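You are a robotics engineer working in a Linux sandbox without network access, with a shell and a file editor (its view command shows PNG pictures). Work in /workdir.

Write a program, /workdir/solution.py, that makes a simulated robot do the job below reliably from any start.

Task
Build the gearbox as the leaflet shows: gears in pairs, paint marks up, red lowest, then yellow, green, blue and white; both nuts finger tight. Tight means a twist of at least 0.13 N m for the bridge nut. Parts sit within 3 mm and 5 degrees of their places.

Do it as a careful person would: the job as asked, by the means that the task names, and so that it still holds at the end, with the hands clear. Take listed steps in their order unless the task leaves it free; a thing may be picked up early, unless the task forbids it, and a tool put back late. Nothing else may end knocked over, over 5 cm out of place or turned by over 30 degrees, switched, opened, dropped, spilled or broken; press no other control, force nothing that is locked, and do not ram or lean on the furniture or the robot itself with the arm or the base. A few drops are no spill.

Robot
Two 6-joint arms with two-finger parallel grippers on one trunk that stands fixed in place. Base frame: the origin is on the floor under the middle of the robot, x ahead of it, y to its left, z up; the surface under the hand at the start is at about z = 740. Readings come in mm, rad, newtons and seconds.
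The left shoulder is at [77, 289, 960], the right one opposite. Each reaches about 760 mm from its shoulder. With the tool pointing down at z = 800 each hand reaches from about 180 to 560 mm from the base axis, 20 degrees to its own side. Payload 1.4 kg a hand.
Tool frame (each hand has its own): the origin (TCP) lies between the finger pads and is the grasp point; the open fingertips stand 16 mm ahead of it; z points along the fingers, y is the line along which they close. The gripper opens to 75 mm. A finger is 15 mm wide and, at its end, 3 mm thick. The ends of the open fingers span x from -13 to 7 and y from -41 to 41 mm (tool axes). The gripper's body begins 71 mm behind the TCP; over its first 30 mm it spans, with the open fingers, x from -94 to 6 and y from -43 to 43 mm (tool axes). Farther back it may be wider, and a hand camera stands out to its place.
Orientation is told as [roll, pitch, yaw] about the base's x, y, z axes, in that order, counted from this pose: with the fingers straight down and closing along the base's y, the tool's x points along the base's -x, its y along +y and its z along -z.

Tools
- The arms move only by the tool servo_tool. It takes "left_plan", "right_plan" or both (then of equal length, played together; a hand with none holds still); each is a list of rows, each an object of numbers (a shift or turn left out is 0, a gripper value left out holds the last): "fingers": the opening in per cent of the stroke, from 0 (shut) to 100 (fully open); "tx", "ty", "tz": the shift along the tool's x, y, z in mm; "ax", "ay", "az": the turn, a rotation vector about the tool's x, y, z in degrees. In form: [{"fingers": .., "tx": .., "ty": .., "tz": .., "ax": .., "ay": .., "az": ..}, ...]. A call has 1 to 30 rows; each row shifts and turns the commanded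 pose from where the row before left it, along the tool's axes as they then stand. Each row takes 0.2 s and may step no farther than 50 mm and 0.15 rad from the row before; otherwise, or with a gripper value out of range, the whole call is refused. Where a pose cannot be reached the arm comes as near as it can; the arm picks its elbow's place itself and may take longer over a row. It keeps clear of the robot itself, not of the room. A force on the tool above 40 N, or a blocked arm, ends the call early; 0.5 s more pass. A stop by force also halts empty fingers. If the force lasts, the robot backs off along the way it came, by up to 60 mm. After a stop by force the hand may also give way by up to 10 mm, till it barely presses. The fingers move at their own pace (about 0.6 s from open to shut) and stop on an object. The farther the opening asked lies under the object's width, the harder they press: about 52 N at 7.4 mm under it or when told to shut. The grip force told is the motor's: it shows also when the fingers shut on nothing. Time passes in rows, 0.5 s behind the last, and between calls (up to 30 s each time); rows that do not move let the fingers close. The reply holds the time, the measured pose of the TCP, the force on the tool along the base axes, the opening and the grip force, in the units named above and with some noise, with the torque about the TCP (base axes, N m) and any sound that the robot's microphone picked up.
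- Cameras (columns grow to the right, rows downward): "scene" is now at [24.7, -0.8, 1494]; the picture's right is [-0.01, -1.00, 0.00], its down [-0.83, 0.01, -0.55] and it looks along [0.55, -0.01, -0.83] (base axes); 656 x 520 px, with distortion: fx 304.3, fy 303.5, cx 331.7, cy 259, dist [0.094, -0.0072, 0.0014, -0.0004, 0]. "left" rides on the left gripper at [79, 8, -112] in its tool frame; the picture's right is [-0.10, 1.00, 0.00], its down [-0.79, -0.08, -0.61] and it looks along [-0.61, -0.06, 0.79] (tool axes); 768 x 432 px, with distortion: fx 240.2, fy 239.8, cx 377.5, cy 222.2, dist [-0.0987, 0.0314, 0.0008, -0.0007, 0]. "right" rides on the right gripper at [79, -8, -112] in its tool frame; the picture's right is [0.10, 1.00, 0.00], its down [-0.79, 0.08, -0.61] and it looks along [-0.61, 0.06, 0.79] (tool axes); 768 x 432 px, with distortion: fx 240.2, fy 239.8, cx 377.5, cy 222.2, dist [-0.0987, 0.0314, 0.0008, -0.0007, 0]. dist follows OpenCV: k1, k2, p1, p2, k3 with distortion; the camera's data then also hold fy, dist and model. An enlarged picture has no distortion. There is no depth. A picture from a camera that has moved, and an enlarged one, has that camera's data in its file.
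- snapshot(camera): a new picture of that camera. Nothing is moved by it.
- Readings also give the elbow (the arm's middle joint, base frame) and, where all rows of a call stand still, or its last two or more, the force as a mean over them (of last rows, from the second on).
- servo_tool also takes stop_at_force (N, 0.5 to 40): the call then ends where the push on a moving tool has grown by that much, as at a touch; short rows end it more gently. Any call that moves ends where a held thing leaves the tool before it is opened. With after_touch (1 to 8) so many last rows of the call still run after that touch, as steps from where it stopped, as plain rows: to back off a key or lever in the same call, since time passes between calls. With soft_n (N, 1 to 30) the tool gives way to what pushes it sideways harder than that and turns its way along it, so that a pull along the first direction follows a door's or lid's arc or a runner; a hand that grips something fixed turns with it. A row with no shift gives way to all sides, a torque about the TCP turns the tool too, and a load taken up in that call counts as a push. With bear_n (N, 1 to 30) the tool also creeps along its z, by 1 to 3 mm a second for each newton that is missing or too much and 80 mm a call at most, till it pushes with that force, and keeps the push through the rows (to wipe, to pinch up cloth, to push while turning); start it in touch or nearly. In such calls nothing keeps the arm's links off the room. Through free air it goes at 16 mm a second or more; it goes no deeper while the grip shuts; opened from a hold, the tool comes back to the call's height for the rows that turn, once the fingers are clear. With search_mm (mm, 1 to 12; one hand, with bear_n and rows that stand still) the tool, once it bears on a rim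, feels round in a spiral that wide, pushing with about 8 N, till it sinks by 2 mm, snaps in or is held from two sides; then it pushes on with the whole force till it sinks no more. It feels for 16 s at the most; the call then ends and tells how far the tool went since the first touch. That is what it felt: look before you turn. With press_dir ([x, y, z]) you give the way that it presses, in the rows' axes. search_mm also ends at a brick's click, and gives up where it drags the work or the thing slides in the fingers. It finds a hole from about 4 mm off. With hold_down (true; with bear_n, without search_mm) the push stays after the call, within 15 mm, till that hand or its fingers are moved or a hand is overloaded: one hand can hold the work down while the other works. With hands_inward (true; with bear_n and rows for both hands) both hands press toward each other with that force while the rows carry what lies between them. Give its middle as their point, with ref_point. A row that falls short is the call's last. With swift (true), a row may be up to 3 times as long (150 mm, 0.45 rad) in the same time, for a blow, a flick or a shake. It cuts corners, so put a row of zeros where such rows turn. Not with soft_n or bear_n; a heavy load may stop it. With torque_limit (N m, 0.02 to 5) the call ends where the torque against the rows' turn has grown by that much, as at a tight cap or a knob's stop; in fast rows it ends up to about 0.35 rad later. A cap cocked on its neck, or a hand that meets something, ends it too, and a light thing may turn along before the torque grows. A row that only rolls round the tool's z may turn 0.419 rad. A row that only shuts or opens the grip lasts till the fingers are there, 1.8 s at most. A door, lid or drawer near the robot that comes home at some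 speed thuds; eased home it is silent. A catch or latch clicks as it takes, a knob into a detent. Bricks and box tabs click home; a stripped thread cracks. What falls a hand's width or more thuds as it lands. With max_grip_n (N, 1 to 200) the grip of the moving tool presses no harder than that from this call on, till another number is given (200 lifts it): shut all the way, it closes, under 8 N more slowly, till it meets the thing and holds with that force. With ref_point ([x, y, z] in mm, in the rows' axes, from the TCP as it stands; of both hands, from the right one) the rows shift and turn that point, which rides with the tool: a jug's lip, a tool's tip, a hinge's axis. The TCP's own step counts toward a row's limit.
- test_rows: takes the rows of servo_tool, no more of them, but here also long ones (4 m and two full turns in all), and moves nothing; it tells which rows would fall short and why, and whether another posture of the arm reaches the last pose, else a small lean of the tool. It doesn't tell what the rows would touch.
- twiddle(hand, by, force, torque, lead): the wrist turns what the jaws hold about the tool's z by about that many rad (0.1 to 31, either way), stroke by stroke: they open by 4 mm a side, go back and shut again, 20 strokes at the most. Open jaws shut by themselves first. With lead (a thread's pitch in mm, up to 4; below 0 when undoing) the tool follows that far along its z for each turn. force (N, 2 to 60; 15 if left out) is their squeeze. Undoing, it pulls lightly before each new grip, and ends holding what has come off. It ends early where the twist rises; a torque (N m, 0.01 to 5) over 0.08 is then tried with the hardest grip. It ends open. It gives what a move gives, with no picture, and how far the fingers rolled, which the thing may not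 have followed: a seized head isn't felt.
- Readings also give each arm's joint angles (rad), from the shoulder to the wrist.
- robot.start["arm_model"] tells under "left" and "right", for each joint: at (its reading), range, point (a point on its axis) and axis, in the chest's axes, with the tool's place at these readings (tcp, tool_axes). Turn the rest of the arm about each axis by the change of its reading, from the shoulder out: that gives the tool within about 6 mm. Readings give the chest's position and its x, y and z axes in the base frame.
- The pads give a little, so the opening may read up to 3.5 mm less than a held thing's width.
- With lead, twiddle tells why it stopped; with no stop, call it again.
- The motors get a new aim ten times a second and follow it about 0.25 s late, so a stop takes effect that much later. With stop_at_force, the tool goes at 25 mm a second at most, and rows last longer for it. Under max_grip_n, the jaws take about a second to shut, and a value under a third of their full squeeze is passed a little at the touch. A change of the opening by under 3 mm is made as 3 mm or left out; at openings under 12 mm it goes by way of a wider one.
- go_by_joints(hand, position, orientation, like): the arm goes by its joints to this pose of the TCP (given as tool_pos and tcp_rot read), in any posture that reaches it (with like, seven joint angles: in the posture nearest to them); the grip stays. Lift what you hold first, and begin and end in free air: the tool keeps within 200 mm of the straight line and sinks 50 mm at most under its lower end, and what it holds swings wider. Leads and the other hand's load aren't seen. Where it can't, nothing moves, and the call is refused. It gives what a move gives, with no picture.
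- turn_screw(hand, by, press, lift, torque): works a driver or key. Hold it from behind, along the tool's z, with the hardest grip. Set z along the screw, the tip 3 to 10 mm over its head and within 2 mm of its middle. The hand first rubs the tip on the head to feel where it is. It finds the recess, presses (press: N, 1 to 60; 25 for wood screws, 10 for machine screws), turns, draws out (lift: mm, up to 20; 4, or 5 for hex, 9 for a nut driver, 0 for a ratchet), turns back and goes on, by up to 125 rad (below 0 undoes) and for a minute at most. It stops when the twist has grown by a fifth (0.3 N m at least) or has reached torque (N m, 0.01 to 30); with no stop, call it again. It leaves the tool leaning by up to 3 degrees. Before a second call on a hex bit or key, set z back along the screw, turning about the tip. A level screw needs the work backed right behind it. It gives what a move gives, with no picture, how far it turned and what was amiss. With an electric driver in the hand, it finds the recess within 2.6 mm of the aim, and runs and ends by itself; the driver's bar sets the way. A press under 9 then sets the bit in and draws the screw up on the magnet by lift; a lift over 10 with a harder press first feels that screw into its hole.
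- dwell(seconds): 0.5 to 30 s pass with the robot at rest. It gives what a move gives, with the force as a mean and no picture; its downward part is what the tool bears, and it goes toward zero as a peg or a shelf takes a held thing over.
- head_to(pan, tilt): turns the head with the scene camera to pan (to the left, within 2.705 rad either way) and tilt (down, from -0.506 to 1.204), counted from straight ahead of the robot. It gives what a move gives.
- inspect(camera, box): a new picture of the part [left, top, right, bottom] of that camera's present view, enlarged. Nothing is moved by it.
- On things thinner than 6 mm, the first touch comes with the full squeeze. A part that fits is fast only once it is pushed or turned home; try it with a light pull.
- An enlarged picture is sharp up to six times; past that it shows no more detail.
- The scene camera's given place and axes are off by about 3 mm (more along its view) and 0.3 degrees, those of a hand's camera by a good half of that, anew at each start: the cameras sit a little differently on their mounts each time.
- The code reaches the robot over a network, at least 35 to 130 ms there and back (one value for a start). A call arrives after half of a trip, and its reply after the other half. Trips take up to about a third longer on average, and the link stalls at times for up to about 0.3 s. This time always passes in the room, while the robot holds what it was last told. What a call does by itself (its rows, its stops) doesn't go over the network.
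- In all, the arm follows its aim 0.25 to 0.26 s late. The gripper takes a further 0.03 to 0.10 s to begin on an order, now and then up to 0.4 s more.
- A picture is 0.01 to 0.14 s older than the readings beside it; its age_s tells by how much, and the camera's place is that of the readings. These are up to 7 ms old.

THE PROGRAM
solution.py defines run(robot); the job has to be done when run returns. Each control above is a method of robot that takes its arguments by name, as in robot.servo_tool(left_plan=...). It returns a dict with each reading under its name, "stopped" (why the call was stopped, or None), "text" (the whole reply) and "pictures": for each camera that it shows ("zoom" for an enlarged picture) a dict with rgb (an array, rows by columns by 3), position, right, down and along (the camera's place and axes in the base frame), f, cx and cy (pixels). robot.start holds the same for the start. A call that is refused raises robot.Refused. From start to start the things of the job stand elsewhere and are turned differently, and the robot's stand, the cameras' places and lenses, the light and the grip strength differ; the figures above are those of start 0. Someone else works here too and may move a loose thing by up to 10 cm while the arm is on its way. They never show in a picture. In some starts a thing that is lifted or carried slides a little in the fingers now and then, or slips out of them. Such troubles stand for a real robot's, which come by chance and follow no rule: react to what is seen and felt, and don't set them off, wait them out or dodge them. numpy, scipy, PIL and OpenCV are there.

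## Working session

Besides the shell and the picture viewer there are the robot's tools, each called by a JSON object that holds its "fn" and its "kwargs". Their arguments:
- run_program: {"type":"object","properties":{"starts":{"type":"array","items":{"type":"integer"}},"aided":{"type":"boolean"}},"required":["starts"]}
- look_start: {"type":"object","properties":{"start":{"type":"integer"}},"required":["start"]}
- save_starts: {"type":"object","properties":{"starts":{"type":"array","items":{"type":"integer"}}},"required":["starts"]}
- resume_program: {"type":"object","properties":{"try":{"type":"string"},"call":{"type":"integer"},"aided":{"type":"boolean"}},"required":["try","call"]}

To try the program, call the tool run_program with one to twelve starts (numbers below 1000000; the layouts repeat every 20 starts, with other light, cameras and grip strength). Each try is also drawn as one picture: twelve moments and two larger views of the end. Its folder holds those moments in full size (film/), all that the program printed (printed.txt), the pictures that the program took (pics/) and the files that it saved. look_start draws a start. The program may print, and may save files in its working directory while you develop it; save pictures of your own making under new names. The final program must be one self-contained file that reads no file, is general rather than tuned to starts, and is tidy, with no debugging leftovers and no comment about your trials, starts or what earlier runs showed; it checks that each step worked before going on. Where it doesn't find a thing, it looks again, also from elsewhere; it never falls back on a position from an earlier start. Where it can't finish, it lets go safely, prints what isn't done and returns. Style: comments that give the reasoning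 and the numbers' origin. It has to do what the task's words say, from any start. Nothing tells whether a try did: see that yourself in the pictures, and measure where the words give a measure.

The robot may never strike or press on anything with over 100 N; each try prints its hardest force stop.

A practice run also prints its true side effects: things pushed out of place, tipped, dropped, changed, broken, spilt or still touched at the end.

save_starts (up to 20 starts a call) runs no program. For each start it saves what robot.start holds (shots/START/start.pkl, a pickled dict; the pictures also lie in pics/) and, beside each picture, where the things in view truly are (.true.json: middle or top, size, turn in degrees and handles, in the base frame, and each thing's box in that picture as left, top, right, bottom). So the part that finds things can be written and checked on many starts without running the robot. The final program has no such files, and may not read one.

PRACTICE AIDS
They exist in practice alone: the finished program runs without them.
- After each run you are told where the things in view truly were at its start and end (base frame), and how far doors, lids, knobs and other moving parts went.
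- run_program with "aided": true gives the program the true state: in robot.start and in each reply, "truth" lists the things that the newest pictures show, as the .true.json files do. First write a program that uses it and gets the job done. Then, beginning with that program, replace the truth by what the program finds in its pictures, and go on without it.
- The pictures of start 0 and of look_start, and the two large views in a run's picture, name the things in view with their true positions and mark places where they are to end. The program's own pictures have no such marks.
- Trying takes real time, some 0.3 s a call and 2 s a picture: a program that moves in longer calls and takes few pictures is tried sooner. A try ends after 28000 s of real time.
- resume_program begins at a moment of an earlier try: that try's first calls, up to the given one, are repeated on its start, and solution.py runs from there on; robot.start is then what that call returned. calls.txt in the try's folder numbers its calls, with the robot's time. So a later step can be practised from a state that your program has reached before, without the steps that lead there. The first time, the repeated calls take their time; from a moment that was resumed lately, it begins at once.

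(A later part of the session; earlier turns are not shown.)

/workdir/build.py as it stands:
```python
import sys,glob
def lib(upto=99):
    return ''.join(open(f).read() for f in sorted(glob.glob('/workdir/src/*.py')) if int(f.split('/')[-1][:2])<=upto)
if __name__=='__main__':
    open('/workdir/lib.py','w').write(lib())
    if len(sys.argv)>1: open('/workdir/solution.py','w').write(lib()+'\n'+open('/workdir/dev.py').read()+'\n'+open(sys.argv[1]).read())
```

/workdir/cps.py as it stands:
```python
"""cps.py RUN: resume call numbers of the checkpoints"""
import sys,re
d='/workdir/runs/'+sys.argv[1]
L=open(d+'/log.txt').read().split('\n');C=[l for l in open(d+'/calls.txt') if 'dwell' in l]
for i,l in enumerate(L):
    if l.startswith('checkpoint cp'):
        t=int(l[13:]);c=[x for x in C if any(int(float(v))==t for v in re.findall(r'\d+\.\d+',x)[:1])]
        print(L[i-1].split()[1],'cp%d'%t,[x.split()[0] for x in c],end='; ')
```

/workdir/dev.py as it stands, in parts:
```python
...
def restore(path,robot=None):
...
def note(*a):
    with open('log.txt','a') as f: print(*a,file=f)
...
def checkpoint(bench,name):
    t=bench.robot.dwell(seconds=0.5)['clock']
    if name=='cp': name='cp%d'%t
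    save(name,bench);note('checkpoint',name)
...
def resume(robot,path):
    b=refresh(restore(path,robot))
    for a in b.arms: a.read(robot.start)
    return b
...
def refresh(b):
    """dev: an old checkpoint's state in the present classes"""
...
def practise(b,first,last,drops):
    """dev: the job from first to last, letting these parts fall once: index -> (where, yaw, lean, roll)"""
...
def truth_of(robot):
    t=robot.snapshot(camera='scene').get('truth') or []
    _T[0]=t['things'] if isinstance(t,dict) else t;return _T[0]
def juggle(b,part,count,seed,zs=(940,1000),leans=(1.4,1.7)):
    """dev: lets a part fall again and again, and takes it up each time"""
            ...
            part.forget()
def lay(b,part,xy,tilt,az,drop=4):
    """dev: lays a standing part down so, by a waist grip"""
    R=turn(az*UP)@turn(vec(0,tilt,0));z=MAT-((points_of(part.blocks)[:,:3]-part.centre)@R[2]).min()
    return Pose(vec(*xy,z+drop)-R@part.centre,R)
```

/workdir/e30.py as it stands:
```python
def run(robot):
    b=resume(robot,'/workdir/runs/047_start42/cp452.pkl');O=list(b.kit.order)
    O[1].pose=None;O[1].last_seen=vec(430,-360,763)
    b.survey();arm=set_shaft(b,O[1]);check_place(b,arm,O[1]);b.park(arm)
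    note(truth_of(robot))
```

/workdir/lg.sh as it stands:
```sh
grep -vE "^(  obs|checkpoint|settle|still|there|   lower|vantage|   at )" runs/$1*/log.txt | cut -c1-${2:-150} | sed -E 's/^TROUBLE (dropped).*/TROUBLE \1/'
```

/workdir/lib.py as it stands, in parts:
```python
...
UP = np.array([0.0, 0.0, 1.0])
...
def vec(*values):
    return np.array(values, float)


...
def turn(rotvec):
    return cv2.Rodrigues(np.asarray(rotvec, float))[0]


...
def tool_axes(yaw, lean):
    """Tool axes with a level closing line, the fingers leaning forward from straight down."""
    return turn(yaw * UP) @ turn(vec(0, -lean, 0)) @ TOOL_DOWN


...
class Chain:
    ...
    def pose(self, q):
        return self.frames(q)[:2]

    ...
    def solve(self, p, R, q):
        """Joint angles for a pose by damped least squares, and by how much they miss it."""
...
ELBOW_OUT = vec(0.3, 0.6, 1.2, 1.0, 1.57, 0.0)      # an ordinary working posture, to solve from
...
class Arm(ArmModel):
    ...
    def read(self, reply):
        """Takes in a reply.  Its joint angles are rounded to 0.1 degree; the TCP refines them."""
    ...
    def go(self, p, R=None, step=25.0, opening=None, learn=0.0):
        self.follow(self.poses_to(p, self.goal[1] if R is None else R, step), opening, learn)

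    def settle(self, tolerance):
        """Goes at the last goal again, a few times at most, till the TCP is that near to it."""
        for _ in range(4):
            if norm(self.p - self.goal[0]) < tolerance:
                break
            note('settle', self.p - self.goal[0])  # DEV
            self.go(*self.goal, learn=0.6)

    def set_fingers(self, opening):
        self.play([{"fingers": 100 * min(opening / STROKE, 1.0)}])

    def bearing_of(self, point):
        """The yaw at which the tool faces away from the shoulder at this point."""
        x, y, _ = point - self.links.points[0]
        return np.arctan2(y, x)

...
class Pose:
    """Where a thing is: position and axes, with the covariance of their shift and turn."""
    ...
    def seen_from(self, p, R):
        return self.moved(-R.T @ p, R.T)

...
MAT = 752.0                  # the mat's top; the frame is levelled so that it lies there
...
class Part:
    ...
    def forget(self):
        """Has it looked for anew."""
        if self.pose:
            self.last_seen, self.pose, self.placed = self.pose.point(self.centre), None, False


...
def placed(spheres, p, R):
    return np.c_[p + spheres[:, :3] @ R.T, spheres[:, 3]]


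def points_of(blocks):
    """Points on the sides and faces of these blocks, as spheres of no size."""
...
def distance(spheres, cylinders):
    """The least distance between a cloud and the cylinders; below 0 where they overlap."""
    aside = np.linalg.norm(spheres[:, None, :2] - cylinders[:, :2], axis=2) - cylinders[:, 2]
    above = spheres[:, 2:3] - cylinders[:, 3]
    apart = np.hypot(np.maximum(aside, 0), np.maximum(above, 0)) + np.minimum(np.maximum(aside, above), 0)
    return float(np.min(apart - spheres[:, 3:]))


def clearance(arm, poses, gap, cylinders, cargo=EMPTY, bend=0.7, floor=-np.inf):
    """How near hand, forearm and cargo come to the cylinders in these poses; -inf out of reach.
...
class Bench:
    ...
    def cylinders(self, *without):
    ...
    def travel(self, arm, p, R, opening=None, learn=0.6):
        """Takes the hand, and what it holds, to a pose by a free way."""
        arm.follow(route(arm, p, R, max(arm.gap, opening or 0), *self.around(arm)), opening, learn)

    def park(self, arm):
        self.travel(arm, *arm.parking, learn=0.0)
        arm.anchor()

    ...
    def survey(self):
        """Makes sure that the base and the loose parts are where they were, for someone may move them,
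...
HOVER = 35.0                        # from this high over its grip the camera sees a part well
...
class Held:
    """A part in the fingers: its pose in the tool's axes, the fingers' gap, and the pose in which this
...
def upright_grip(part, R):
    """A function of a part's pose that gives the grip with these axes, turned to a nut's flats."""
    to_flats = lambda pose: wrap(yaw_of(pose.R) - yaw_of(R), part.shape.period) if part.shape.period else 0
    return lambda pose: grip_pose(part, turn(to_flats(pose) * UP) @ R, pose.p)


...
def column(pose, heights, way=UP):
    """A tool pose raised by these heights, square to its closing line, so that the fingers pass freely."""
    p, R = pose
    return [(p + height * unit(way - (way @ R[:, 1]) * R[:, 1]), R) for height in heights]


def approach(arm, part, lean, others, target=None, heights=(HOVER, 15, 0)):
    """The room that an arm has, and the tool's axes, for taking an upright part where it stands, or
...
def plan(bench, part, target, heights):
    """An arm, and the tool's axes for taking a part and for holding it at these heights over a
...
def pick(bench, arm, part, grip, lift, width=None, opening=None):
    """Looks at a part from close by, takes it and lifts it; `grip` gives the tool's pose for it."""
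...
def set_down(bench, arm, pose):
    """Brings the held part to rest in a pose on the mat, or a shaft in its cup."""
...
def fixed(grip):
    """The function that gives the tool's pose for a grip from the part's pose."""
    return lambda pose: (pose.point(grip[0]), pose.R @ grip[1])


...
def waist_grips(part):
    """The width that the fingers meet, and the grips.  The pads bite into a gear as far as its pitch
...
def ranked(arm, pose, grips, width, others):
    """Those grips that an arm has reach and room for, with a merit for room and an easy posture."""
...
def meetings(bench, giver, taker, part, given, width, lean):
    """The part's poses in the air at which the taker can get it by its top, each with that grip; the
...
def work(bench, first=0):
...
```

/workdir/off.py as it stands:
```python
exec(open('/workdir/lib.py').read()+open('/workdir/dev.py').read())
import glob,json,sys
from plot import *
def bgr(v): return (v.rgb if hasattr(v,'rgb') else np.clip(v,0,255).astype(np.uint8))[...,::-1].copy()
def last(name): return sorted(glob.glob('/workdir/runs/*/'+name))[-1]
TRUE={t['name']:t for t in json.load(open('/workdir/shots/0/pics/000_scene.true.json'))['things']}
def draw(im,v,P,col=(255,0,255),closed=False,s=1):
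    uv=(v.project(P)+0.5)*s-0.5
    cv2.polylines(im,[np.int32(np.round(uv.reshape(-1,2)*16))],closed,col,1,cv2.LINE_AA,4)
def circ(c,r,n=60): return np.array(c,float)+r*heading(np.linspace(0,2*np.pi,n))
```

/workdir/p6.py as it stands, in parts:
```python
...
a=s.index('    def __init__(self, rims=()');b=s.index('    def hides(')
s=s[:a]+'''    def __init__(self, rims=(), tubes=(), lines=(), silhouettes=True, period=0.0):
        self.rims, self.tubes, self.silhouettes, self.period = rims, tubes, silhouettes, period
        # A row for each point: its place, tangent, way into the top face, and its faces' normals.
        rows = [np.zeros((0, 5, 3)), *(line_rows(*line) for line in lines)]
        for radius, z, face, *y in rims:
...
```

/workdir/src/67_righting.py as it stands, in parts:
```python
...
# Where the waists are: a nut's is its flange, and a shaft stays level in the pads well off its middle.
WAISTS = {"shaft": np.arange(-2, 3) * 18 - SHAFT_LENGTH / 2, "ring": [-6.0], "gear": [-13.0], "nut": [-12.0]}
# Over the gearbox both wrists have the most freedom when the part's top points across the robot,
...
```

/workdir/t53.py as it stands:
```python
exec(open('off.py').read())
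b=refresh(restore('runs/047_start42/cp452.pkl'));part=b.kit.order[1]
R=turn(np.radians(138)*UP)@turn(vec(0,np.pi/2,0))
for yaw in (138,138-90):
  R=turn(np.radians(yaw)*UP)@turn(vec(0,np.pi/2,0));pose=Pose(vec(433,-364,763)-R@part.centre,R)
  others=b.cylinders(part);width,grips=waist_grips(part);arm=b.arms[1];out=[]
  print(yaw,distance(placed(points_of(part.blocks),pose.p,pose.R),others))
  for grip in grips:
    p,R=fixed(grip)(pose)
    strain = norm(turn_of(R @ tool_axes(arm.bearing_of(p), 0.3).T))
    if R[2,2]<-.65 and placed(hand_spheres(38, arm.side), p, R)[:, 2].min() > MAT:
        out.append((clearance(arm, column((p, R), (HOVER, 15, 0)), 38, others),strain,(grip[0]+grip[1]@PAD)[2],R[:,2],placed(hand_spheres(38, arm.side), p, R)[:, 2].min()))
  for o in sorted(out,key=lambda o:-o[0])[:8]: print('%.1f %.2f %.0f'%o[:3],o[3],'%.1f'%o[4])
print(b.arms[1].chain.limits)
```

```bash
cd /workdir && sed -i 's/np.arange(-2, 3) \* 18 - SHAFT_LENGTH/np.arange(-3, 4) * 19 - SHAFT_LENGTH/' src/67_righting.py && python3 build.py e30.py && python3 t53.py | sed -n 10,18p
```

```text
48 -2.451018177986885
9.0 2.04 -134 [-0.24  0.11 -0.96] 752.0
8.4 2.07 -134 [-0.14  0.23 -0.96] 752.1
8.3 2.01 -134 [ 0.05  0.05 -1.  ] 757.6
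8.2 1.23 -134 [-0.14  0.23 -0.96] 752.1
8.0 2.03 -134 [ 0.15  0.16 -0.98] 756.8
8.0 2.00 -134 [-0.05 -0.06 -1.  ] 757.5
7.9 2.00 -134 [-0.15 -0.17 -0.97] 756.8
7.6 1.98 -134 [ 0.24 -0.12 -0.96] 752.1
```

{"fn": "resume_program", "kwargs": {"try": "047_start42", "call": 232}}

```text
start 42: the program ran to its end; ended at 580 s after 60 calls; force stops 0; side effects: none; picture: runs/049_start42/film.png
truly, at the start (base frame, mm): thin gear shaft middle [590.0, 225.0, 829.0], turned -90.0 degrees; small thrust collar middle [360.0, 65.0, 756.0], turned -90.0 degrees; red marked bright gear middle [495.0, 240.0, 761.0], turned -90.0 degrees; yellow marked bright gear middle [375.0, 150.0, 761.0], turned -90.0 degrees; green marked bright gear middle [585.0, 150.0, 761.0], turned -90.0 degrees; blue marked bright gear middle [485.0, 160.0, 761.0], turned -90.0 degrees; white marked bright gear middle [390.0, 250.0, 761.0], turned -90.0 degrees; small shaft sleeve middle [355.0, 0.0, 758.0], turned -90.0 degrees; thick gear shaft middle [590.0, -295.0, 829.0], turned -90.0 degrees; large thrust collar middle [360.0, -125.0, 756.0], turned -90.0 degrees; red marked dark gear middle [375.0, -225.0, 761.0], turned -90.0 degrees; yellow marked dark gear middle [510.0, -355.0, 761.0], turned -90.0 degrees; green marked dark gear middle [490.0, -235.0, 761.0], turned -90.0 degrees; blue marked dark gear middle [395.0, -345.0, 761.0], turned -90.0 degrees; white marked dark gear middle [587.0, -210.0, 761.0], turned -90.0 degrees; large shaft sleeve middle [355.0, -60.0, 758.0], turned -90.0 degrees
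truly, at the end (base frame, mm): thin gear shaft middle [475.0, 8.0, 834.0], turned -118.0 degrees; small thrust collar middle [360.0, 65.0, 756.0], turned -90.0 degrees; red marked bright gear middle [495.0, 240.0, 761.0], turned -90.0 degrees; yellow marked bright gear middle [375.0, 150.0, 761.0], turned -90.0 degrees; green marked bright gear middle [585.0, 150.0, 761.0], turned -90.0 degrees; blue marked bright gear middle [485.0, 160.0, 761.0], turned -90.0 degrees; white marked bright gear middle [390.0, 250.0, 761.0], turned -90.0 degrees; small shaft sleeve middle [355.0, 0.0, 758.0], turned -90.0 degrees; thick gear shaft middle [475.0, -54.0, 834.0], turned 119.0 degrees; large thrust collar middle [360.0, -125.0, 756.0], turned -90.0 degrees; red marked dark gear middle [375.0, -225.0, 761.0], turned -90.0 degrees; yellow marked dark gear middle [510.0, -355.0, 761.0], turned -90.0 degrees; green marked dark gear middle [490.0, -235.0, 761.0], turned -90.0 degrees; blue marked dark gear middle [394.0, -344.0, 761.0], turned -90.0 degrees; white marked dark gear middle [587.0, -210.0, 761.0], turned -90.0 degrees; large shaft sleeve middle [355.0, -60.0, 758.0], turned -90.0 degrees
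```

```bash
cd /workdir && grep -v "^\[" runs/049_start42/log.txt | cut -c1-160 | grep -v obs; cat > e31.py <<'EOF'
def flip_drop(b,part,xy,lean,z,yaw=0.0):
    """takes a standing part, tips it over by the wrist and lets it fall from low down"""
    arm,Rp,R=plan(b,part,part.pose.p,(HOVER,0))
    l0=np.arccos(-Rp[2,2])
    pick(b,arm,part,upright_grip(part,Rp),lift=45)
    where=vec(*xy,z);R=tool_axes(arm.bearing_of(where)+yaw,l0+lean)
    b.travel(arm,where+30*UP,R);arm.go(where,R)
    arm.held=None;arm.posture.load=0.0;part.forget()
    arm.set_fingers(75);arm.go(arm.p+60*UP);b.park(arm)
    note('DROPPED',[(x['name'],x['centre'],x['tilt']) for x in truth_of(b.robot) if x.get('tilt',0)>2 and x['centre'][2]<830])
def run(robot):
    b=resume(robot,'/workdir/runs/040_start42/cp466.pkl');O=list(b.kit.order)
    b.survey();juggle(b,O[5],4,11,(900,960),(1.5,1.9))
EOF
python3 build.py e31.py
```

```text
gone thick shaft
locate 1 thick shaft [ 410.  450. -380. -340.] (0.0, 0.0) 0.38 [ 431.33 -359.65  761.68] tilt 93
locate 2 thick shaft [ 410.  450. -380. -340.] (0.45, 0.8) 0.48 [ 436.66 -359.99  760.48] tilt 90
there 0.63 0.76 0.75 0.72 0.64 0.72 0.63 0.76 0.58 0.74 0.62 0.67 0.76 0.80 0.78 0.78 0.73 0.63 0.63 
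waist grip right -3.5 6 0.55 [  -5.02   -8.69 -139.11] [0.43 0.75 0.5 ] 19
   like thick shaft 0.38
   at err [-0.07  1.12 -1.27] rot [0.17 0.07 0.07] F [-1.2 -1.   1.9] gap 37.4
   like thick shaft 0.65
handed [ 0.22 -2.42  0.22] [-0.31  0.   -0.36]
   at err [-1.74  1.51 -1.23] rot [-0.17  0.29 -0.02] F [-3.5  2.8  0.6] gap 34.2
still moving [-1.4  -2.35  0.32]
held thick shaft [-0.43  0.8   0.17] [-0.25  1.82 -0.15] gap 21.4
   like thick bearing 0.68
held thick shaft [ 0.2   0.19 -0.3 ] [ 0.04 -0.11 -0.03] gap 21.4
line_up 0.3 at 10
   lower err [0.39 0.25 2.42] rot [-0.13  0.07  0.14] F [ 1.9 -2.6 -2.5] gap 21.4
   lower err [0.48 0.32 8.22] rot [-0.07  0.02 -0.  ] F [ 0.6  0.9 -2.4] gap 21.4
   like thick shaft 0.74
seated [ 1.71 -0.92  0.2 ] [0.03 0.31 0.25]
```

{"fn": "resume_program", "kwargs": {"try": "040_start42", "call": 288, "aided": true}}

```text
start 42: the program ran to its end; ended at 766 s after 116 calls; force stops 0; side effects: dark gear red was dropped, not set down; picture: runs/050_start42/film.png
truly, at the start (base frame, mm): thin gear shaft middle [590.0, 225.0, 829.0], turned -90.0 degrees; small thrust collar middle [360.0, 65.0, 756.0], turned -90.0 degrees; red marked bright gear middle [495.0, 240.0, 761.0], turned -90.0 degrees; yellow marked bright gear middle [375.0, 150.0, 761.0], turned -90.0 degrees; green marked bright gear middle [585.0, 150.0, 761.0], turned -90.0 degrees; blue marked bright gear middle [485.0, 160.0, 761.0], turned -90.0 degrees; white marked bright gear middle [390.0, 250.0, 761.0], turned -90.0 degrees; small shaft sleeve middle [355.0, 0.0, 758.0], turned -90.0 degrees; thick gear shaft middle [590.0, -295.0, 829.0], turned -90.0 degrees; large thrust collar middle [360.0, -125.0, 756.0],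 turned -90.0 degrees; red marked dark gear middle [375.0, -225.0, 761.0], turned -90.0 degrees; yellow marked dark gear middle [510.0, -355.0, 761.0], turned -90.0 degrees; green marked dark gear middle [490.0, -235.0, 761.0], turned -90.0 degrees; blue marked dark gear middle [395.0, -345.0, 761.0], turned -90.0 degrees; white marked dark gear middle [587.0, -210.0, 761.0], turned -90.0 degrees; large shaft sleeve middle [355.0, -60.0, 758.0], turned -90.0 degrees
truly, at the end (base frame, mm): thin gear shaft middle [475.0, 8.0, 834.0], turned -118.0 degrees; small thrust collar middle [475.0, 8.0, 786.0], turned -116.0 degrees; red marked bright gear middle [475.0, 8.0, 799.0], turned -89.0 degrees; yellow marked bright gear middle [375.0, 150.0, 761.0], turned -90.0 degrees; green marked bright gear middle [585.0, 150.0, 761.0], turned -90.0 degrees; blue marked bright gear middle [485.0, 160.0, 761.0], turned -90.0 degrees; white marked bright gear middle [390.0, 250.0, 761.0], turned -90.0 degrees; small shaft sleeve middle [355.0, 0.0, 758.0], turned -90.0 degrees; thick gear shaft middle [475.0, -54.0, 834.0], turned -60.0 degrees; large thrust collar middle [475.0, -54.0, 786.0], turned -61.0 degrees; red marked dark gear middle [441.0, -192.0, 768.0], turned -37.0 degrees; yellow marked dark gear middle [510.0, -355.0, 761.0], turned -90.0 degrees; green marked dark gear middle [492.0, -235.0, 761.0], turned -91.0 degrees; blue marked dark gear middle [395.0, -345.0, 761.0], turned -90.0 degrees; white marked dark gear middle [587.0, -210.0, 761.0], turned -90.0 degrees; large shaft sleeve middle [355.0, -60.0, 758.0], turned -90.0 degrees
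```

```bash
cd /workdir && bash lg.sh 050 170
```

```text
== juggle red dark gear 0 1
plan right 9.5 lean 0.25 yaws [0.23 0.73]
   like red dark gear 0.58
held red dark gear [-0.11 -1.54 -0.23] [ 0.02  0.06 -0.01] gap 34.2
DROPPED [('red marked dark gear', [486.0, -266.0, 776.0], 20)]
== juggle red dark gear 1 3
gone red dark gear
locate 1 red dark gear [ 308.  560. -321. -158.] (0.0, 0.0) 0.55 [ 489.58 -264.56  774.32] tilt 20
top grip right 9.4 62
   like red dark gear 0.70
held red dark gear [ 0.13 -1.53 -0.13] [ 0.3  -0.18 -0.07] gap 34.2
DROPPED [('red marked dark gear', [520.0, -238.0, 776.0], 21)]
== juggle red dark gear 2 43
gone red dark gear
locate 2 red dark gear [ 415.  576. -322. -158.] (0.0, 0.0) 0.57 [ 522.48 -237.31  775.84] tilt 22
top grip right 8.8 28
   like red dark gear 0.57
held red dark gear [-0.22 -1.61 -0.14] [-0.15 -0.26  0.08] gap 34.2
DROPPED [('red marked dark gear', [560.0, -151.0, 770.0], 12)]
== juggle red dark gear 3 70
gone red dark gear
locate 3 red dark gear [ 499.  625. -164.  -75.] (0.0, 0.0) 0.66 [ 561.47 -149.99  770.29] tilt 12
top grip right 2.6 10
   like red dark gear 0.54
held red dark gear [-0.43 -1.45  0.09] [ 0.05 -0.35 -0.02] gap 34.2
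DROPPED [('red marked dark gear', [441.0, -192.0, 768.0], 9)]
== juggle red dark gear 4 103
gone red dark gear
locate 4 red dark gear [ 374.  625. -256.  -72.] (0.0, 0.0) 0.63 [ 443.18 -191.47  767.23] tilt 9
```

```bash
cd /workdir && cat > t54.py <<'EOF'
exec(open('off.py').read())
b=refresh(restore('runs/040_start42/cp466.pkl'));arm=b.arms[1]
for lean in (2.0,2.3,2.6,2.9):
  for z in (950,1000,1050,1100,1200):
    print(lean,z,[(x,round(clearance(arm,[(vec(x,-220,z),tool_axes(0.1,lean))],75,b.cylinders()),0)) for x in (380,440,500,560)])
# roll instead of lean
for roll in (1.6,2.0,2.4,3.0):
  for z in (850,880,920):
    print('roll',roll,z,[(x,round(clearance(arm,[(vec(x,-220,z),turn(vec(roll,0,0))@tool_axes(0.1,0.9))],75,b.cylinders()),0)) for x in (380,440,500,560)],[(x,round(clearance(arm,[(vec(x,-220,z),turn(vec(-roll,0,0))@tool_axes(0.1,0.9))],75,b.cylinders()),0)) for x in (380,440,500,560)])
EOF
python3 t54.py | sed 's/np.float64//g'
```

```text
2.0 950 [(380, -inf), (440, -inf), (500, -inf), (560, -inf)]
2.0 1000 [(380, -inf), (440, -inf), (500, -inf), (560, -inf)]
2.0 1050 [(380, -inf), (440, -inf), (500, -inf), (560, -inf)]
2.0 1100 [(380, 181.0), (440, 135.0), (500, 101.0), (560, 91.0)]
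2.0 1200 [(380, 222.0), (440, 185.0), (500, 161.0), (560, 155.0)]
2.3 950 [(380, -inf), (440, -inf), (500, -inf), (560, -inf)]
2.3 1000 [(380, -inf), (440, -inf), (500, -inf), (560, -inf)]
2.3 1050 [(380, -inf), (440, -inf), (500, -inf), (560, -inf)]
2.3 1100 [(380, -inf), (440, -inf), (500, -inf), (560, -inf)]
2.3 1200 [(380, -inf), (440, -inf), (500, -inf), (560, -inf)]
2.6 950 [(380, -inf), (440, -inf), (500, -inf), (560, -inf)]
2.6 1000 [(380, -inf), (440, -inf), (500, -inf), (560, -inf)]
2.6 1050 [(380, -inf), (440, -inf), (500, -inf), (560, -inf)]
2.6 1100 [(380, -inf), (440, -inf), (500, -inf), (560, -inf)]
2.6 1200 [(380, -inf), (440, -inf), (500, -inf), (560, -inf)]
2.9 950 [(380, -inf), (440, -inf), (500, -inf), (560, -inf)]
2.9 1000 [(380, -inf), (440, -inf), (500, -inf), (560, -inf)]
2.9 1050 [(380, -inf), (440, -inf), (500, -inf), (560, -inf)]
2.9 1100 [(380, -inf), (440, -inf), (500, -inf), (560, -inf)]
2.9 1200 [(380, -inf), (440, -inf), (500, -inf), (560, -inf)]
roll 1.6 850 [(380, -inf), (440, -inf), (500, -inf), (560, -inf)] [(380, 28.0), (440, 10.0), (500, -18.0), (560, -25.0)]
roll 1.6 880 [(380, -inf), (440, -inf), (500, -inf), (560, -inf)] [(380, 57.0), (440, 14.0), (500, -18.0), (560, -25.0)]
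roll 1.6 920 [(380, -inf), (440, -inf), (500, -inf), (560, -inf)] [(380, 71.0), (440, 14.0), (500, -14.0), (560, -21.0)]
roll 2.0 850 [(380, -inf), (440, -inf), (500, -inf), (560, -inf)] [(380, -inf), (440, -inf), (500, -inf), (560, -inf)]
roll 2.0 880 [(380, -inf), (440, -inf), (500, -inf), (560, -inf)] [(380, -inf), (440, -inf), (500, -inf), (560, -inf)]
roll 2.0 920 [(380, -inf), (440, -inf), (500, -inf), (560, -inf)] [(380, -inf), (440, -inf), (500, -inf), (560, -inf)]
roll 2.4 850 [(380, -inf), (440, -inf), (500, -inf), (560, -inf)] [(380, -inf), (440, -inf), (500, -inf), (560, -inf)]
roll 2.4 880 [(380, -inf), (440, -inf), (500, -inf), (560, -inf)] [(380, -inf), (440, -inf), (500, -inf), (560, -inf)]
roll 2.4 920 [(380, -inf), (440, -inf), (500, -inf), (560, -inf)] [(380, -inf), (440, -inf), (500, -inf), (560, -inf)]
roll 3.0 850 [(380, -inf), (440, -inf), (500, -inf), (560, -inf)] [(380, -inf), (440, -inf), (500, -inf), (560, -inf)]
roll 3.0 880 [(380, -inf), (440, -inf), (500, -inf), (560, -inf)] [(380, -inf), (440, -inf), (500, -inf), (560, -inf)]
roll 3.0 920 [(380, -inf), (440, -inf), (500, -inf), (560, -inf)] [(380, -inf), (440, -inf), (500, -inf), (560, -inf)]
```

```bash
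cd /workdir && python3 - <<'EOF'
s=open('/workdir/dev.py').read()
s=s[:s.index('def lay(')]+'''def lay(b,part,xy,tilt,az):
    """dev: lays a standing part down so, by a handover in reverse"""
    R=turn(az*UP)@turn(vec(0,tilt,0));z=MAT-((points_of(part.blocks)[:,:3]-part.centre)@R[2]).min()
    target=Pose(vec(*xy,z)-R@part.centre,R);others=b.cylinders(part)
    B,A=b.arms if xy[1]>0 else b.arms[::-1]
    lean=0.55;width,grips=waist_grips(part)
    for merit,grip in sorted(ranked(B,target,grips,width,others),key=lambda o:-o[0]-6*o[1][1][2,2])[:12]:
        if found:=meetings(b,B,A,part,grip,width,lean): break
    pose,top=found[0]
    pick(b,A,part,upright_grip(part,approach(A,part,lean,others)[1]),45)
    b.travel(A,*fixed(top)(pose));A.settle(1)
    p,R=fixed(grip)(pose);d=A.p+A.R@A.held.pose.p-pose.p;p=p+d
    b.travel(B,p-60*R[:,2],R,opening=min(width+16,75));B.go(p-20*R[:,2],learn=.6,step=8);B.go(p,step=4,learn=.6);B.settle(1)
    B.set_fingers(0);note('reverse',B.gap,width)
    B.held,A.held=Held(part,Pose(pose.p+d,pose.R).seen_from(p,R),B.gap),None
    for arm,load in ((B,part.mass),(A,0.)): arm.posture.load=load;arm.go(*arm.goal)
    A.set_fingers(part.width+14);A.go(*column(A.goal,[70],pose.axis)[0],step=8);b.park(A)
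    set_down(b,B,target);b.park(B);part.forget()
    note('LAID',[(x['name'],x['centre'],x['tilt']) for x in truth_of(b.robot) if x.get('tilt',0)>2 and x['centre'][2]<830])
'''
open('/workdir/dev.py','w').write(s)
EOF
cat > e32.py <<'EOF'
def run(robot):
    b=resume(robot,'/workdir/runs/040_start42/cp466.pkl');O=list(b.kit.order)
    b.survey();lay(b,O[5],(375,80),np.pi,0)
    practise(b,5,5,{})
EOF
python3 - <<'EOF'
exec(open('/workdir/off.py').read())
b=refresh(restore('/workdir/runs/040_start42/cp466.pkl'));p=b.kit.order[5]
print([(x,y,round(distance(placed(points_of(p.blocks),vec(x,y,MAT+19),np.eye(3)),b.cylinders(p)[1:]))) for x in (370,400,440,480,520) for y in (60,75,90,240,330)])
EOF
```

```text
[(370, 60, 2), (370, 75, 6), (370, 90, -9), (370, 240, -12), (370, 330, -1), (400, 60, -3), (400, 75, 2), (400, 90, -4), (400, 240, -12), (400, 330, -7), (440, 60, -13), (440, 75, -15), (440, 90, -12), (440, 240, -12), (440, 330, -6), (480, 60, -21), (480, 75, -12), (480, 90, -14), (480, 240, 1), (480, 330, -9), (520, 60, -13), (520, 75, -12), (520, 90, -12), (520, 240, 8), (520, 330, -6)]
```

```bash
cd /workdir && sed -i 's/(375,80)/(517,242)/' e32.py && python3 build.py e32.py
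```

```text
(no output)
```

{"fn": "resume_program", "kwargs": {"try": "040_start42", "call": 288, "aided": true}}

```text
start 42: the program ran to its end; ended at 756 s after 117 calls; force stops 0; side effects: none; picture: runs/051_start42/film.png
truly, at the start (base frame, mm): thin gear shaft middle [590.0, 225.0, 829.0], turned -90.0 degrees; small thrust collar middle [360.0, 65.0, 756.0], turned -90.0 degrees; red marked bright gear middle [495.0, 240.0, 761.0], turned -90.0 degrees; yellow marked bright gear middle [375.0, 150.0, 761.0], turned -90.0 degrees; green marked bright gear middle [585.0, 150.0, 761.0], turned -90.0 degrees; blue marked bright gear middle [485.0, 160.0, 761.0], turned -90.0 degrees; white marked bright gear middle [390.0, 250.0, 761.0], turned -90.0 degrees; small shaft sleeve middle [355.0, 0.0, 758.0], turned -90.0 degrees; thick gear shaft middle [590.0, -295.0, 829.0], turned -90.0 degrees; large thrust collar middle [360.0, -125.0, 756.0], turned -90.0 degrees; red marked dark gear middle [375.0, -225.0, 761.0], turned -90.0 degrees; yellow marked dark gear middle [510.0, -355.0, 761.0], turned -90.0 degrees; green marked dark gear middle [490.0, -235.0, 761.0], turned -90.0 degrees; blue marked dark gear middle [395.0, -345.0, 761.0], turned -90.0 degrees; white marked dark gear middle [587.0, -210.0, 761.0], turned -90.0 degrees; large shaft sleeve middle [355.0, -60.0, 758.0], turned -90.0 degrees
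truly, at the end (base frame, mm): thin gear shaft middle [475.0, 8.0, 834.0], turned -119.0 degrees; small thrust collar middle [475.0, 8.0, 786.0], turned -116.0 degrees; red marked bright gear middle [475.0, 8.0, 799.0], turned -88.0 degrees; yellow marked bright gear middle [375.0, 150.0, 761.0], turned -90.0 degrees; green marked bright gear middle [585.0, 150.0, 761.0], turned -90.0 degrees; blue marked bright gear middle [485.0, 160.0, 761.0], turned -90.0 degrees; white marked bright gear middle [390.0, 250.0, 761.0], turned -90.0 degrees; small shaft sleeve middle [355.0, 0.0, 758.0], turned -90.0 degrees; thick gear shaft middle [474.0, -54.0, 834.0], turned -60.0 degrees; large thrust collar middle [474.0, -54.0, 786.0], turned -61.0 degrees; red marked dark gear middle [474.0, -54.0, 799.0], turned 123.0 degrees; yellow marked dark gear middle [510.0, -355.0, 761.0], turned -90.0 degrees; green marked dark gear middle [490.0, -235.0, 761.0], turned -90.0 degrees; blue marked dark gear middle [395.0, -345.0, 761.0], turned -90.0 degrees; white marked dark gear middle [587.0, -210.0, 761.0], turned -90.0 degrees; large shaft sleeve middle [355.0, -60.0, 758.0], turned -90.0 degrees
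```

```bash
cd /workdir && bash lg.sh 051 170
```

```text
   like red dark gear 0.55
held red dark gear [-0.02 -1.56 -0.18] [ 0.22 -0.07 -0.14] gap 34.2
reverse 0.0 34.2
LAID [('red marked dark gear', [528.0, -122.0, 764.0], 170)]
== 5 red dark gear 9
gone red dark gear
locate 1 red dark gear [ 308.  433. -285. -158.] (0.0, 0.0) 0.30 None None
locate 2 red dark gear [ 590.  610. -176. -156.] (0.0, 0.0) 0.30 None None
locate 3 red dark gear [ 450.  470. -140. -110.] (0.0, 0.0) 0.30 None None
locate 4 red dark gear [ 466.  589. -188.  -60.] (0.0, 0.0) 0.53 [ 529.71 -120.33  764.57] tilt 169
waist grip right 16.0 19 0.55 [-16.83 -20.08 -28.8 ] [-0.21  0.21  0.96] 50
   like red dark gear 0.54
   like red dark gear 0.65
handed [ 0.52 -1.53 -2.29] [-0.36 -0.81 -5.67]
held red dark gear [-0.64  0.98 -0.69] [0.04 1.3  0.51] gap 34.2
   like thick shaft 0.76
held red dark gear [ 0.14 -0.07 -0.32] [-0.03  0.    0.02] gap 34.2
line_up 0.2 at 30
   like red dark gear 0.33
seated [-0.29 -0.57  0.2 ] [ 0.23 -0.    0.25]
== 6 yellow bright gear 69
```

```bash
cd /workdir && cat >> dev.py <<'EOF'
def tip(b,part,xy,first,last,z,yaw=0.0):
    """dev: takes a standing part, tips it over by the wrist and lets it fall from low down"""
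    arm=b.arms[int(xy[1]<0)];room,Rp=approach(arm,part,first,b.cylinders(part))
    pick(b,arm,part,upright_grip(part,Rp),lift=45)
    where=vec(*xy,z);R=tool_axes(arm.bearing_of(where)+yaw,last);note('tip',room,clearance(arm,[(where,R)],40,b.cylinders(part)))
    b.travel(arm,where+30*UP,R);arm.go(where,R,step=5)
    arm.held=None;arm.posture.load=0.0;part.forget()
    arm.set_fingers(arm.gap+16);arm.go(arm.p+60*UP);b.park(arm)
    note('DROPPED',[(x['name'],x['centre'],x['tilt']) for x in truth_of(b.robot) if x.get('tilt',0)>2 and x['centre'][2]<830])
EOF
cat > e33.py <<'EOF'
def run(robot):
    b=resume(robot,'/workdir/runs/040_start42/cp950.pkl');O=list(b.kit.order)
    b.survey();tip(b,O[14],(390,200),0.8,-0.7,MAT+32)
    tip(b,O[17],(380,130),0.8,-0.7,MAT+30)
    tip(b,O[18],(400,290),0.8,-0.75,MAT+60)
    checkpoint(b,'cp')
    work(b,14)
EOF
python3 - <<'EOF'
exec(open('/workdir/off.py').read())
b=refresh(restore('/workdir/runs/040_start42/cp950.pkl'));a=b.arms[0]
for xy in ((390,200),(380,130),(400,290),(350,200)):
  print([clearance(a,[(vec(*xy,MAT+30),tool_axes(a.bearing_of(vec(*xy,0)),l))],40,b.cylinders()) for l in (-.3,-.5,-.6,-.7,-.8)])
print([approach(a,b.kit.order[k],0.8,b.cylinders(b.kit.order[k]))[0] for k in (14,17,18)])
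EOF
```

```text
[28.23701514068364, 28.561551316733016, -inf, -inf, -inf]
[-33.05385661478074, -inf, -inf, -inf, -inf]
[16.551863725626244, 12.359925464675346, -inf, -inf, -inf]
[28.23701514068364, 28.561551316733016, 24.200906260325354, -inf, -inf]
[12.0, 12.0, 12.0]
```

```bash
cd /workdir && cat > e33.py <<'EOF'
def run(robot):
    b=resume(robot,'/workdir/runs/040_start42/cp950.pkl');O=list(b.kit.order)
    b.survey();tip(b,O[14],(390,215),0.8,-0.5,MAT+18)
    b.survey();tip(b,O[17],(385,280),0.8,-0.5,MAT+16)
    b.survey();tip(b,O[18],(350,180),0.8,-0.6,MAT+40,-0.5)
    checkpoint(b,'cp')
    work(b,14)
EOF
python3 build.py e33.py
```

```text
(no output)
```

{"fn": "resume_program", "kwargs": {"try": "040_start42", "call": 591, "aided": true}}

```text
start 42: the program crashed; ended at 1085 s after 65 calls; force stops 0; side effects: bridge nut1 is still touched; picture: runs/052_start42/film.png
truly, at the start (base frame, mm): thin gear shaft middle [590.0, 225.0, 829.0], turned -90.0 degrees; small thrust collar middle [360.0, 65.0, 756.0], turned -90.0 degrees; red marked bright gear middle [495.0, 240.0, 761.0], turned -90.0 degrees; yellow marked bright gear middle [375.0, 150.0, 761.0], turned -90.0 degrees; green marked bright gear middle [585.0, 150.0, 761.0], turned -90.0 degrees; blue marked bright gear middle [485.0, 160.0, 761.0], turned -90.0 degrees; white marked bright gear middle [390.0, 250.0, 761.0], turned -90.0 degrees; small shaft sleeve middle [355.0, 0.0, 758.0], turned -90.0 degrees; thick gear shaft middle [590.0, -295.0, 829.0], turned -90.0 degrees; large thrust collar middle [360.0, -125.0, 756.0], turned -90.0 degrees; red marked dark gear middle [375.0, -225.0, 761.0], turned -90.0 degrees; yellow marked dark gear middle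 [510.0, -355.0, 761.0], turned -90.0 degrees; green marked dark gear middle [490.0, -235.0, 761.0], turned -90.0 degrees; blue marked dark gear middle [395.0, -345.0, 761.0], turned -90.0 degrees; white marked dark gear middle [587.0, -210.0, 761.0], turned -90.0 degrees; large shaft sleeve middle [355.0, -60.0, 758.0], turned -90.0 degrees
truly, at the end (base frame, mm): thin gear shaft middle [475.0, 8.0, 834.0], turned -118.0 degrees; small thrust collar middle [475.0, 8.0, 786.0], turned -116.0 degrees; red marked bright gear middle [475.0, 8.0, 799.0], turned -89.0 degrees; yellow marked bright gear middle [475.0, 8.0, 818.0], turned -71.0 degrees; green marked bright gear middle [475.0, 8.0, 837.0], turned -66.0 degrees; blue marked bright gear middle [475.0, 8.0, 856.0], turned -79.0 degrees; white marked bright gear middle [475.0, 7.0, 875.0], turned -117.0 degrees; small shaft sleeve middle [382.0, 218.0, 766.0], turned -106.0 degrees; thick gear shaft middle [475.0, -54.0, 834.0], turned -60.0 degrees; red marked dark gear middle [475.0, -54.0, 799.0], turned -44.0 degrees; yellow marked dark gear middle [475.0, -54.0, 818.0], turned -81.0 degrees; green marked dark gear middle [475.0, -54.0, 837.0], turned -39.0 degrees; blue marked dark gear middle [475.0, -54.0, 856.0], turned -23.0 degrees; white marked dark gear middle [475.0, -54.0, 875.0], turned -40.0 degrees; large shaft sleeve middle [355.0, -60.0, 758.0], turned -90.0 degrees; bearing bridge middle [600.0, -30.0, 758.0], turned -90.0 degrees
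Traceback (most recent call last):
  File "solution.py", line 2566, in run
    b.survey();tip(b,O[18],(350,180),0.8,-0.6,MAT+40,-0.5)
               ~~~^^^^^^^^^^^^^^^^^^^^^^^^^^^^^^^^^^^^^^^^
  File "solution.py", line 2557, in tip
    b.travel(arm,where+30*UP,R);arm.go(where,R,step=5)
    ~~~~~~~~^^^^^^^^^^^^^^^^^^^
  File "solution.py", line 1402, in travel
    arm.follow(route(arm, p, R, max(arm.gap, opening or 0), *self.around(arm)), opening, learn)
    ~~~~~~~~~~^^^^^^^^^^^^^^^^^^^^^^^^^^^^^^^^^^^^^^^^^^^^^^^^^^^^^^^^^^^^^^^^^^^^^^^^^^^^^^^^^
  File "solution.py", line 424, in follow
    self.play(self.rows_for(self.aims_for(poses), opening) + [{"tz": 0.0}] * 2, **options)
    ~~~~~~~~~^^^^^^^^^^^^^^^^^^^^^^^^^^^^^^^^^^^^^^^^^^^^^^^^^^^^^^^^^^^^^^^^^^^^^^^^^^^^^
  File "solution.py", line 419, in play
    self.call(self.robot.servo_tool, **{self.name + "_plan": rows[first:first + 30]}, **options)
    ~~~~~~~~~^^^^^^^^^^^^^^^^^^^^^^^^^^^^^^^^^^^^^^^^^^^^^^^^^^^^^^^^^^^^^^^^^^^^^^^^^^^^^^^^^^^
  File "solution.py", line 415, in call
    raise Trouble(f"the {self.name} arm was stopped: {why}")
<run_path>.Trouble: the left arm was stopped: stopped in row 18 (left hand): the arm was blocked; the commanded pose is now the measured one
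```

```bash
cd /workdir && bash lg.sh 052 170 | grep -vE "^(stroke|nut \[|   like nut)"
```

```text
   like thin sleeve 0.76
held thin sleeve [ 0.24  0.92 -0.58] [-0.37  0.19  0.33] gap 26.6
tip 12.0 16.561551316733016
DROPPED [('small shaft sleeve', [382.0, 218.0, 766.0], 90)]
gone thin sleeve
locate 1 thin sleeve [348. 409. 189. 254.] (0.0, 0.0) 0.67 [383.59 217.76 764.18] tilt 91
held nut by the thin shaft [ 0.03  1.   -0.28] [-0.1   0.21  0.06] gap 16.0
tip 12.0 3.852201543197301
DROPPED [('small shaft sleeve', [382.0, 218.0, 766.0], 90)]
gone nut by the thin shaft
locate 2 nut by the thin shaft [346. 400. 260. 315.] (0.0, 0.0) 0.56 [377.38 287.06 762.55] tilt 108
held nut by the thick shaft [ 0.03  0.96 -0.6 ] [0.46 0.14 0.03] gap 16.0
tip 12.0 -22.955020844255476
```

```bash
cd /workdir && sed -i 's/tip(b,O\[18\],(350,180),0.8,-0.6,MAT+40,-0.5)/tip(b,O[18],(365,340),0.8,-0.5,MAT+70)/' e33.py && python3 build.py e33.py
```

```text
(no output)
```

{"fn": "resume_program", "kwargs": {"try": "040_start42", "call": 591, "aided": true}}

```text
start 42: the program ran to its end; ended at 2473 s after 628 calls; force stops 0; side effects: none; picture: runs/053_start42/film.png
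truly, at the start (base frame, mm): thin gear shaft middle [590.0, 225.0, 829.0], turned -90.0 degrees; small thrust collar middle [360.0, 65.0, 756.0], turned -90.0 degrees; red marked bright gear middle [495.0, 240.0, 761.0], turned -90.0 degrees; yellow marked bright gear middle [375.0, 150.0, 761.0], turned -90.0 degrees; green marked bright gear middle [585.0, 150.0, 761.0], turned -90.0 degrees; blue marked bright gear middle [485.0, 160.0, 761.0], turned -90.0 degrees; white marked bright gear middle [390.0, 250.0, 761.0], turned -90.0 degrees; small shaft sleeve middle [355.0, 0.0, 758.0], turned -90.0 degrees; thick gear shaft middle [590.0, -295.0, 829.0], turned -90.0 degrees; large thrust collar middle [360.0, -125.0, 756.0], turned -90.0 degrees; red marked dark gear middle [375.0, -225.0, 761.0], turned -90.0 degrees; yellow marked dark gear middle [510.0, -355.0, 761.0], turned -90.0 degrees; green marked dark gear middle [490.0, -235.0, 761.0], turned -90.0 degrees; blue marked dark gear middle [395.0, -345.0, 761.0], turned -90.0 degrees; white marked dark gear middle [587.0, -210.0, 761.0], turned -90.0 degrees; large shaft sleeve middle [355.0, -60.0, 758.0], turned -90.0 degrees
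truly, at the end (base frame, mm): thin gear shaft middle [475.0, 8.0, 834.0], turned -118.0 degrees; small thrust collar middle [476.0, 8.0, 786.0], turned -116.0 degrees; red marked bright gear middle [476.0, 8.0, 799.0], turned -89.0 degrees; yellow marked bright gear middle [475.0, 8.0, 818.0], turned -71.0 degrees; green marked bright gear middle [475.0, 8.0, 837.0], turned -66.0 degrees; blue marked bright gear middle [475.0, 7.0, 856.0], turned -79.0 degrees; white marked bright gear middle [475.0, 7.0, 875.0], turned -117.0 degrees; small shaft sleeve middle [475.0, 8.0, 891.0], turned -131.0 degrees; thick gear shaft middle [475.0, -54.0, 834.0], turned -60.0 degrees; red marked dark gear middle [475.0, -54.0, 799.0], turned -44.0 degrees; yellow marked dark gear middle [476.0, -54.0, 818.0], turned -81.0 degrees; green marked dark gear middle [475.0, -55.0, 837.0], turned -39.0 degrees; blue marked dark gear middle [476.0, -55.0, 856.0], turned -23.0 degrees; white marked dark gear middle [475.0, -54.0, 875.0], turned -40.0 degrees; large shaft sleeve middle [475.0, -55.0, 891.0], turned -41.0 degrees; bearing bridge middle [475.0, -31.0, 904.0], turned -90.0 degrees
nut by the thick shaft: the left hand finds no free way
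The gearbox is built, and both nuts are tight.
```

```bash
cd /workdir && bash lg.sh 053 170 | grep -vE "^(stroke|nut \[|   like nut)"
```

```text
   like thin sleeve 0.74
held thin sleeve [ 0.05  1.04 -0.71] [ 0.27 -0.47 -0.21] gap 26.6
tip 12.0 16.561551316733016
DROPPED [('small shaft sleeve', [386.0, 217.0, 766.0], 90)]
gone thin sleeve
locate 1 thin sleeve [352. 414. 188. 252.] (0.0, 0.0) 0.70 [386.68 216.07 764.21] tilt 91
held nut by the thin shaft [ 0.12  0.97 -0.19] [-0.18  0.34  0.28] gap 16.0
tip 12.0 3.852201543197301
DROPPED [('small shaft sleeve', [386.0, 217.0, 766.0], 90)]
gone nut by the thin shaft
locate 2 nut by the thin shaft [346. 400. 260. 315.] (0.0, 0.0) 0.54 [378.14 286.95 763.13] tilt 107
held nut by the thick shaft [ 0.08  0.95 -0.3 ] [0.5  0.22 0.29] gap 16.0
tip 12.0 39.065717049187775
DROPPED [('small shaft sleeve', [386.0, 217.0, 766.0], 90)]
== 14 thin sleeve 24
gone nut by the thick shaft
locate 3 nut by the thick shaft [340. 396. 316. 374.] (0.0, 0.0) 0.36 [373.47 344.47 765.06] tilt 156
locate 4 nut by the thick shaft [412. 466. 288. 340.] (0.0, 0.0) 0.36 [373.47 344.47 765.06] tilt 156
locate 5 nut by the thick shaft [422. 462. 295. 335.] (0.0, 0.0) 0.36 [373.47 344.47 765.06] tilt 156
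locate 6 nut by the thick shaft [340. 396. 316. 374.] (0.45, 0.8) 0.59 [371.97 343.06 759.53] tilt 177
waist grip left 14.3 30 0.55 [ -8.23  -0.   -13.37] [0.68 0.   0.73] 85
   like thin sleeve 0.72
   like thin sleeve 0.63
handed [ 0.66  0.57 -2.18] [ 0.88  0.01 -0.02]
held thin sleeve [-0.25 -1.48  0.21] [ 0.28 -0.21 -0.31] gap 26.6
   like thin shaft 0.71
held thin sleeve [-0.02 -0.02 -0.02] [ 0.   -0.03 -0.  ] gap 26.6
line_up 0.1 at 23
   like thin sleeve 0.55
seated [0.38 0.07 0.43] [-0.3   0.33  0.25]
== 15 thick sleeve 94
plan right 1.4 lean 0.35 yaws [0.19 1.04]
   like thick sleeve 0.64
held thick sleeve [ 0.01 -1.48 -0.25] [ 0.13  0.3  -0.05] gap 31.4
   like thick shaft 0.74
held thick sleeve [ 0.09  0.01 -0.05] [ 0.08  0.14 -0.03] gap 31.4
line_up 0.1 at 22
   like thick sleeve 0.51
seated [-0.87 -0.21  0.47] [-0.32  0.38  0.25]
== 16 bridge 98
plan (np.float64(2.2499999999999964), 12.0, <<run_path>.Arm object at 0x7fd13ee20830>, -1, 0.75, np.float64(0.37500000000000017))
   like bridge 0.50
held bridge [-7.66  0.87  8.39] [ 0.16 -0.08  0.13] gap 43.2
   like stud by the thin shaft 0.64
   like stud by the thick shaft 0.47
studs apart 200.31277655374748
held bridge [ 0.2  -0.04  0.12] [-0.16 -0.08  0.07] gap 43.2
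line_up 0.7 at 37
held bridge [-0.13  0.    0.11] [ 0.01  0.04 -0.01] gap 43.2
height [21.91 22.08]
held bridge [ 0.18 -0.02 -0.3 ] [-0.06  0.03  0.08] gap 43.2
height [-0.46 -0.67]
   like bridge 0.71
seated [-0.23  0.6  -1.81] [-0.26  0.07  0.09]
== 17 nut by the thin shaft 117
plan left 0.35 [-28.65 -28.65]
waist grip left 14.9 26 0.55 [  0.     8.23 -19.37] [-0.   -0.68  0.73] 120
handed [-1.02 -0.68 -2.4 ] [-1.76  1.3  -2.01]
held nut by the thin shaft [ 0.05 -1.55  0.24] [-0.17 -0.56  0.17] gap 16.0
held nut by the thin shaft [-0.01  0.92 -0.38] [-0.16  0.17 -0.07] gap 16.0
   like stud by the thin shaft 0.65
held nut by the thin shaft [ 0.1   0.04 -0.21] [0.06 0.11 0.02] gap 16.0
line_up 0.4 at 9
held nut by the thin shaft [ 0.12 -0.01 -0.12] [ 0.06 -0.05  0.1 ] gap 16.0
nut on [-0.48 -0.52  7.45] [  0.22   0.1  148.41]
seated [-0.53 -0.47  9.15] [-0.    0.04 28.32]
plan left 0.35 [-34.38 -28.65]
== 18 nut by the thick shaft 132
plan right 0.25 [11.46 28.65]
waist grip left 17.0 141 0.55 [  0.59   2.22 -22.8 ] [-0.08 -0.29  0.96] 135
handed [-0.72  0.18 -0.03] [ 0.43  0.75 -2.94]
TROUBLE the left hand finds no free way [(array([ 441.61,  114.88, 1000.32]), 46.1), (array([ 444.92,   -6.93, 1023.73]), 16.0)] [ 448.07    1.13 1019.76]
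== 18 nut by the thick shaft 140
gone nut by the thick shaft
locate 7 nut by the thick shaft [340. 396. 318. 374.] (0.0, 0.0) 0.30 None None
locate 8 nut by the thick shaft [328. 379.  40.  92.] (0.0, 0.0) 0.59 [359.83  63.51 758.24] tilt 1
plan right 0.25 [11.46 28.65]
held nut by the thick shaft [ 0.33 -1.56 -0.31] [-0.09  0.    0.15] gap 16.0
   like stud by the thick shaft 0.72
held nut by the thick shaft [ 0.25  0.01 -0.38] [-0.11  0.12 -0.15] gap 16.0
line_up 0.3 at 8
held nut by the thick shaft [ 0.14 -0.05 -0.1 ] [-0.14 -0.4   0.05] gap 16.0
nut on [-0.01 -0.51  7.3 ] [ 0.36 -0.01 17.41]
seated [-0.19 -0.51  9.44] [ 0.21  0.25 16.85]
plan right 0.25 [17.19 28.65]
```

```bash
cd /workdir && python3 cps.py 053_start42 | tr ';' '\n' | tail -3; cat > t55.py <<'EOF'
exec(open('off.py').read())
import os
f=sorted(glob.glob('runs/053_start42/cp*.pkl'),key=os.path.getmtime)
for x in f[-2:]:
  b=restore(x);a=b.arms[0];print(x,a.posture.q,a.goal[0],a.p,a.errors[:6])
print(a.chain.limits.T)
print(a.links.solve(*a.goal,ELBOW_OUT),a.links.solve(*a.goal,a.posture.q))
EOF
python3 t55.py
```

```text
 18 cp1905 ['1002']
 18 cp1959 ['1029']
 runs/053_start42/cp1905.pkl [-0.64 -0.15  1.88  1.16  1.39 -0.62] [268.61 443.55 996.23] [268.61 443.55 996.23] [-0.01 -0.01  0.    0.02  0.02  0.1 ]
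runs/053_start42/cp1959.pkl [ 0.03  0.53  2.25 -1.53  0.32  1.39] [ 436.78  115.88 1012.25] [ 441.61  114.88 1000.32] [-0.01 -0.01  0.    0.02  0.02  0.1 ]
[[-2.58 -1.54  0.03 -1.54  0.03 -2.06]
 [ 3.02  2.06  3.05  1.54  3.11  2.06]]
(array([ 0.03,  0.54,  2.25, -1.54,  0.33,  1.51]), 34.43898102458438) (array([ 0.03,  0.54,  2.25, -1.54,  0.33,  1.51]), 34.43898102458395)
```

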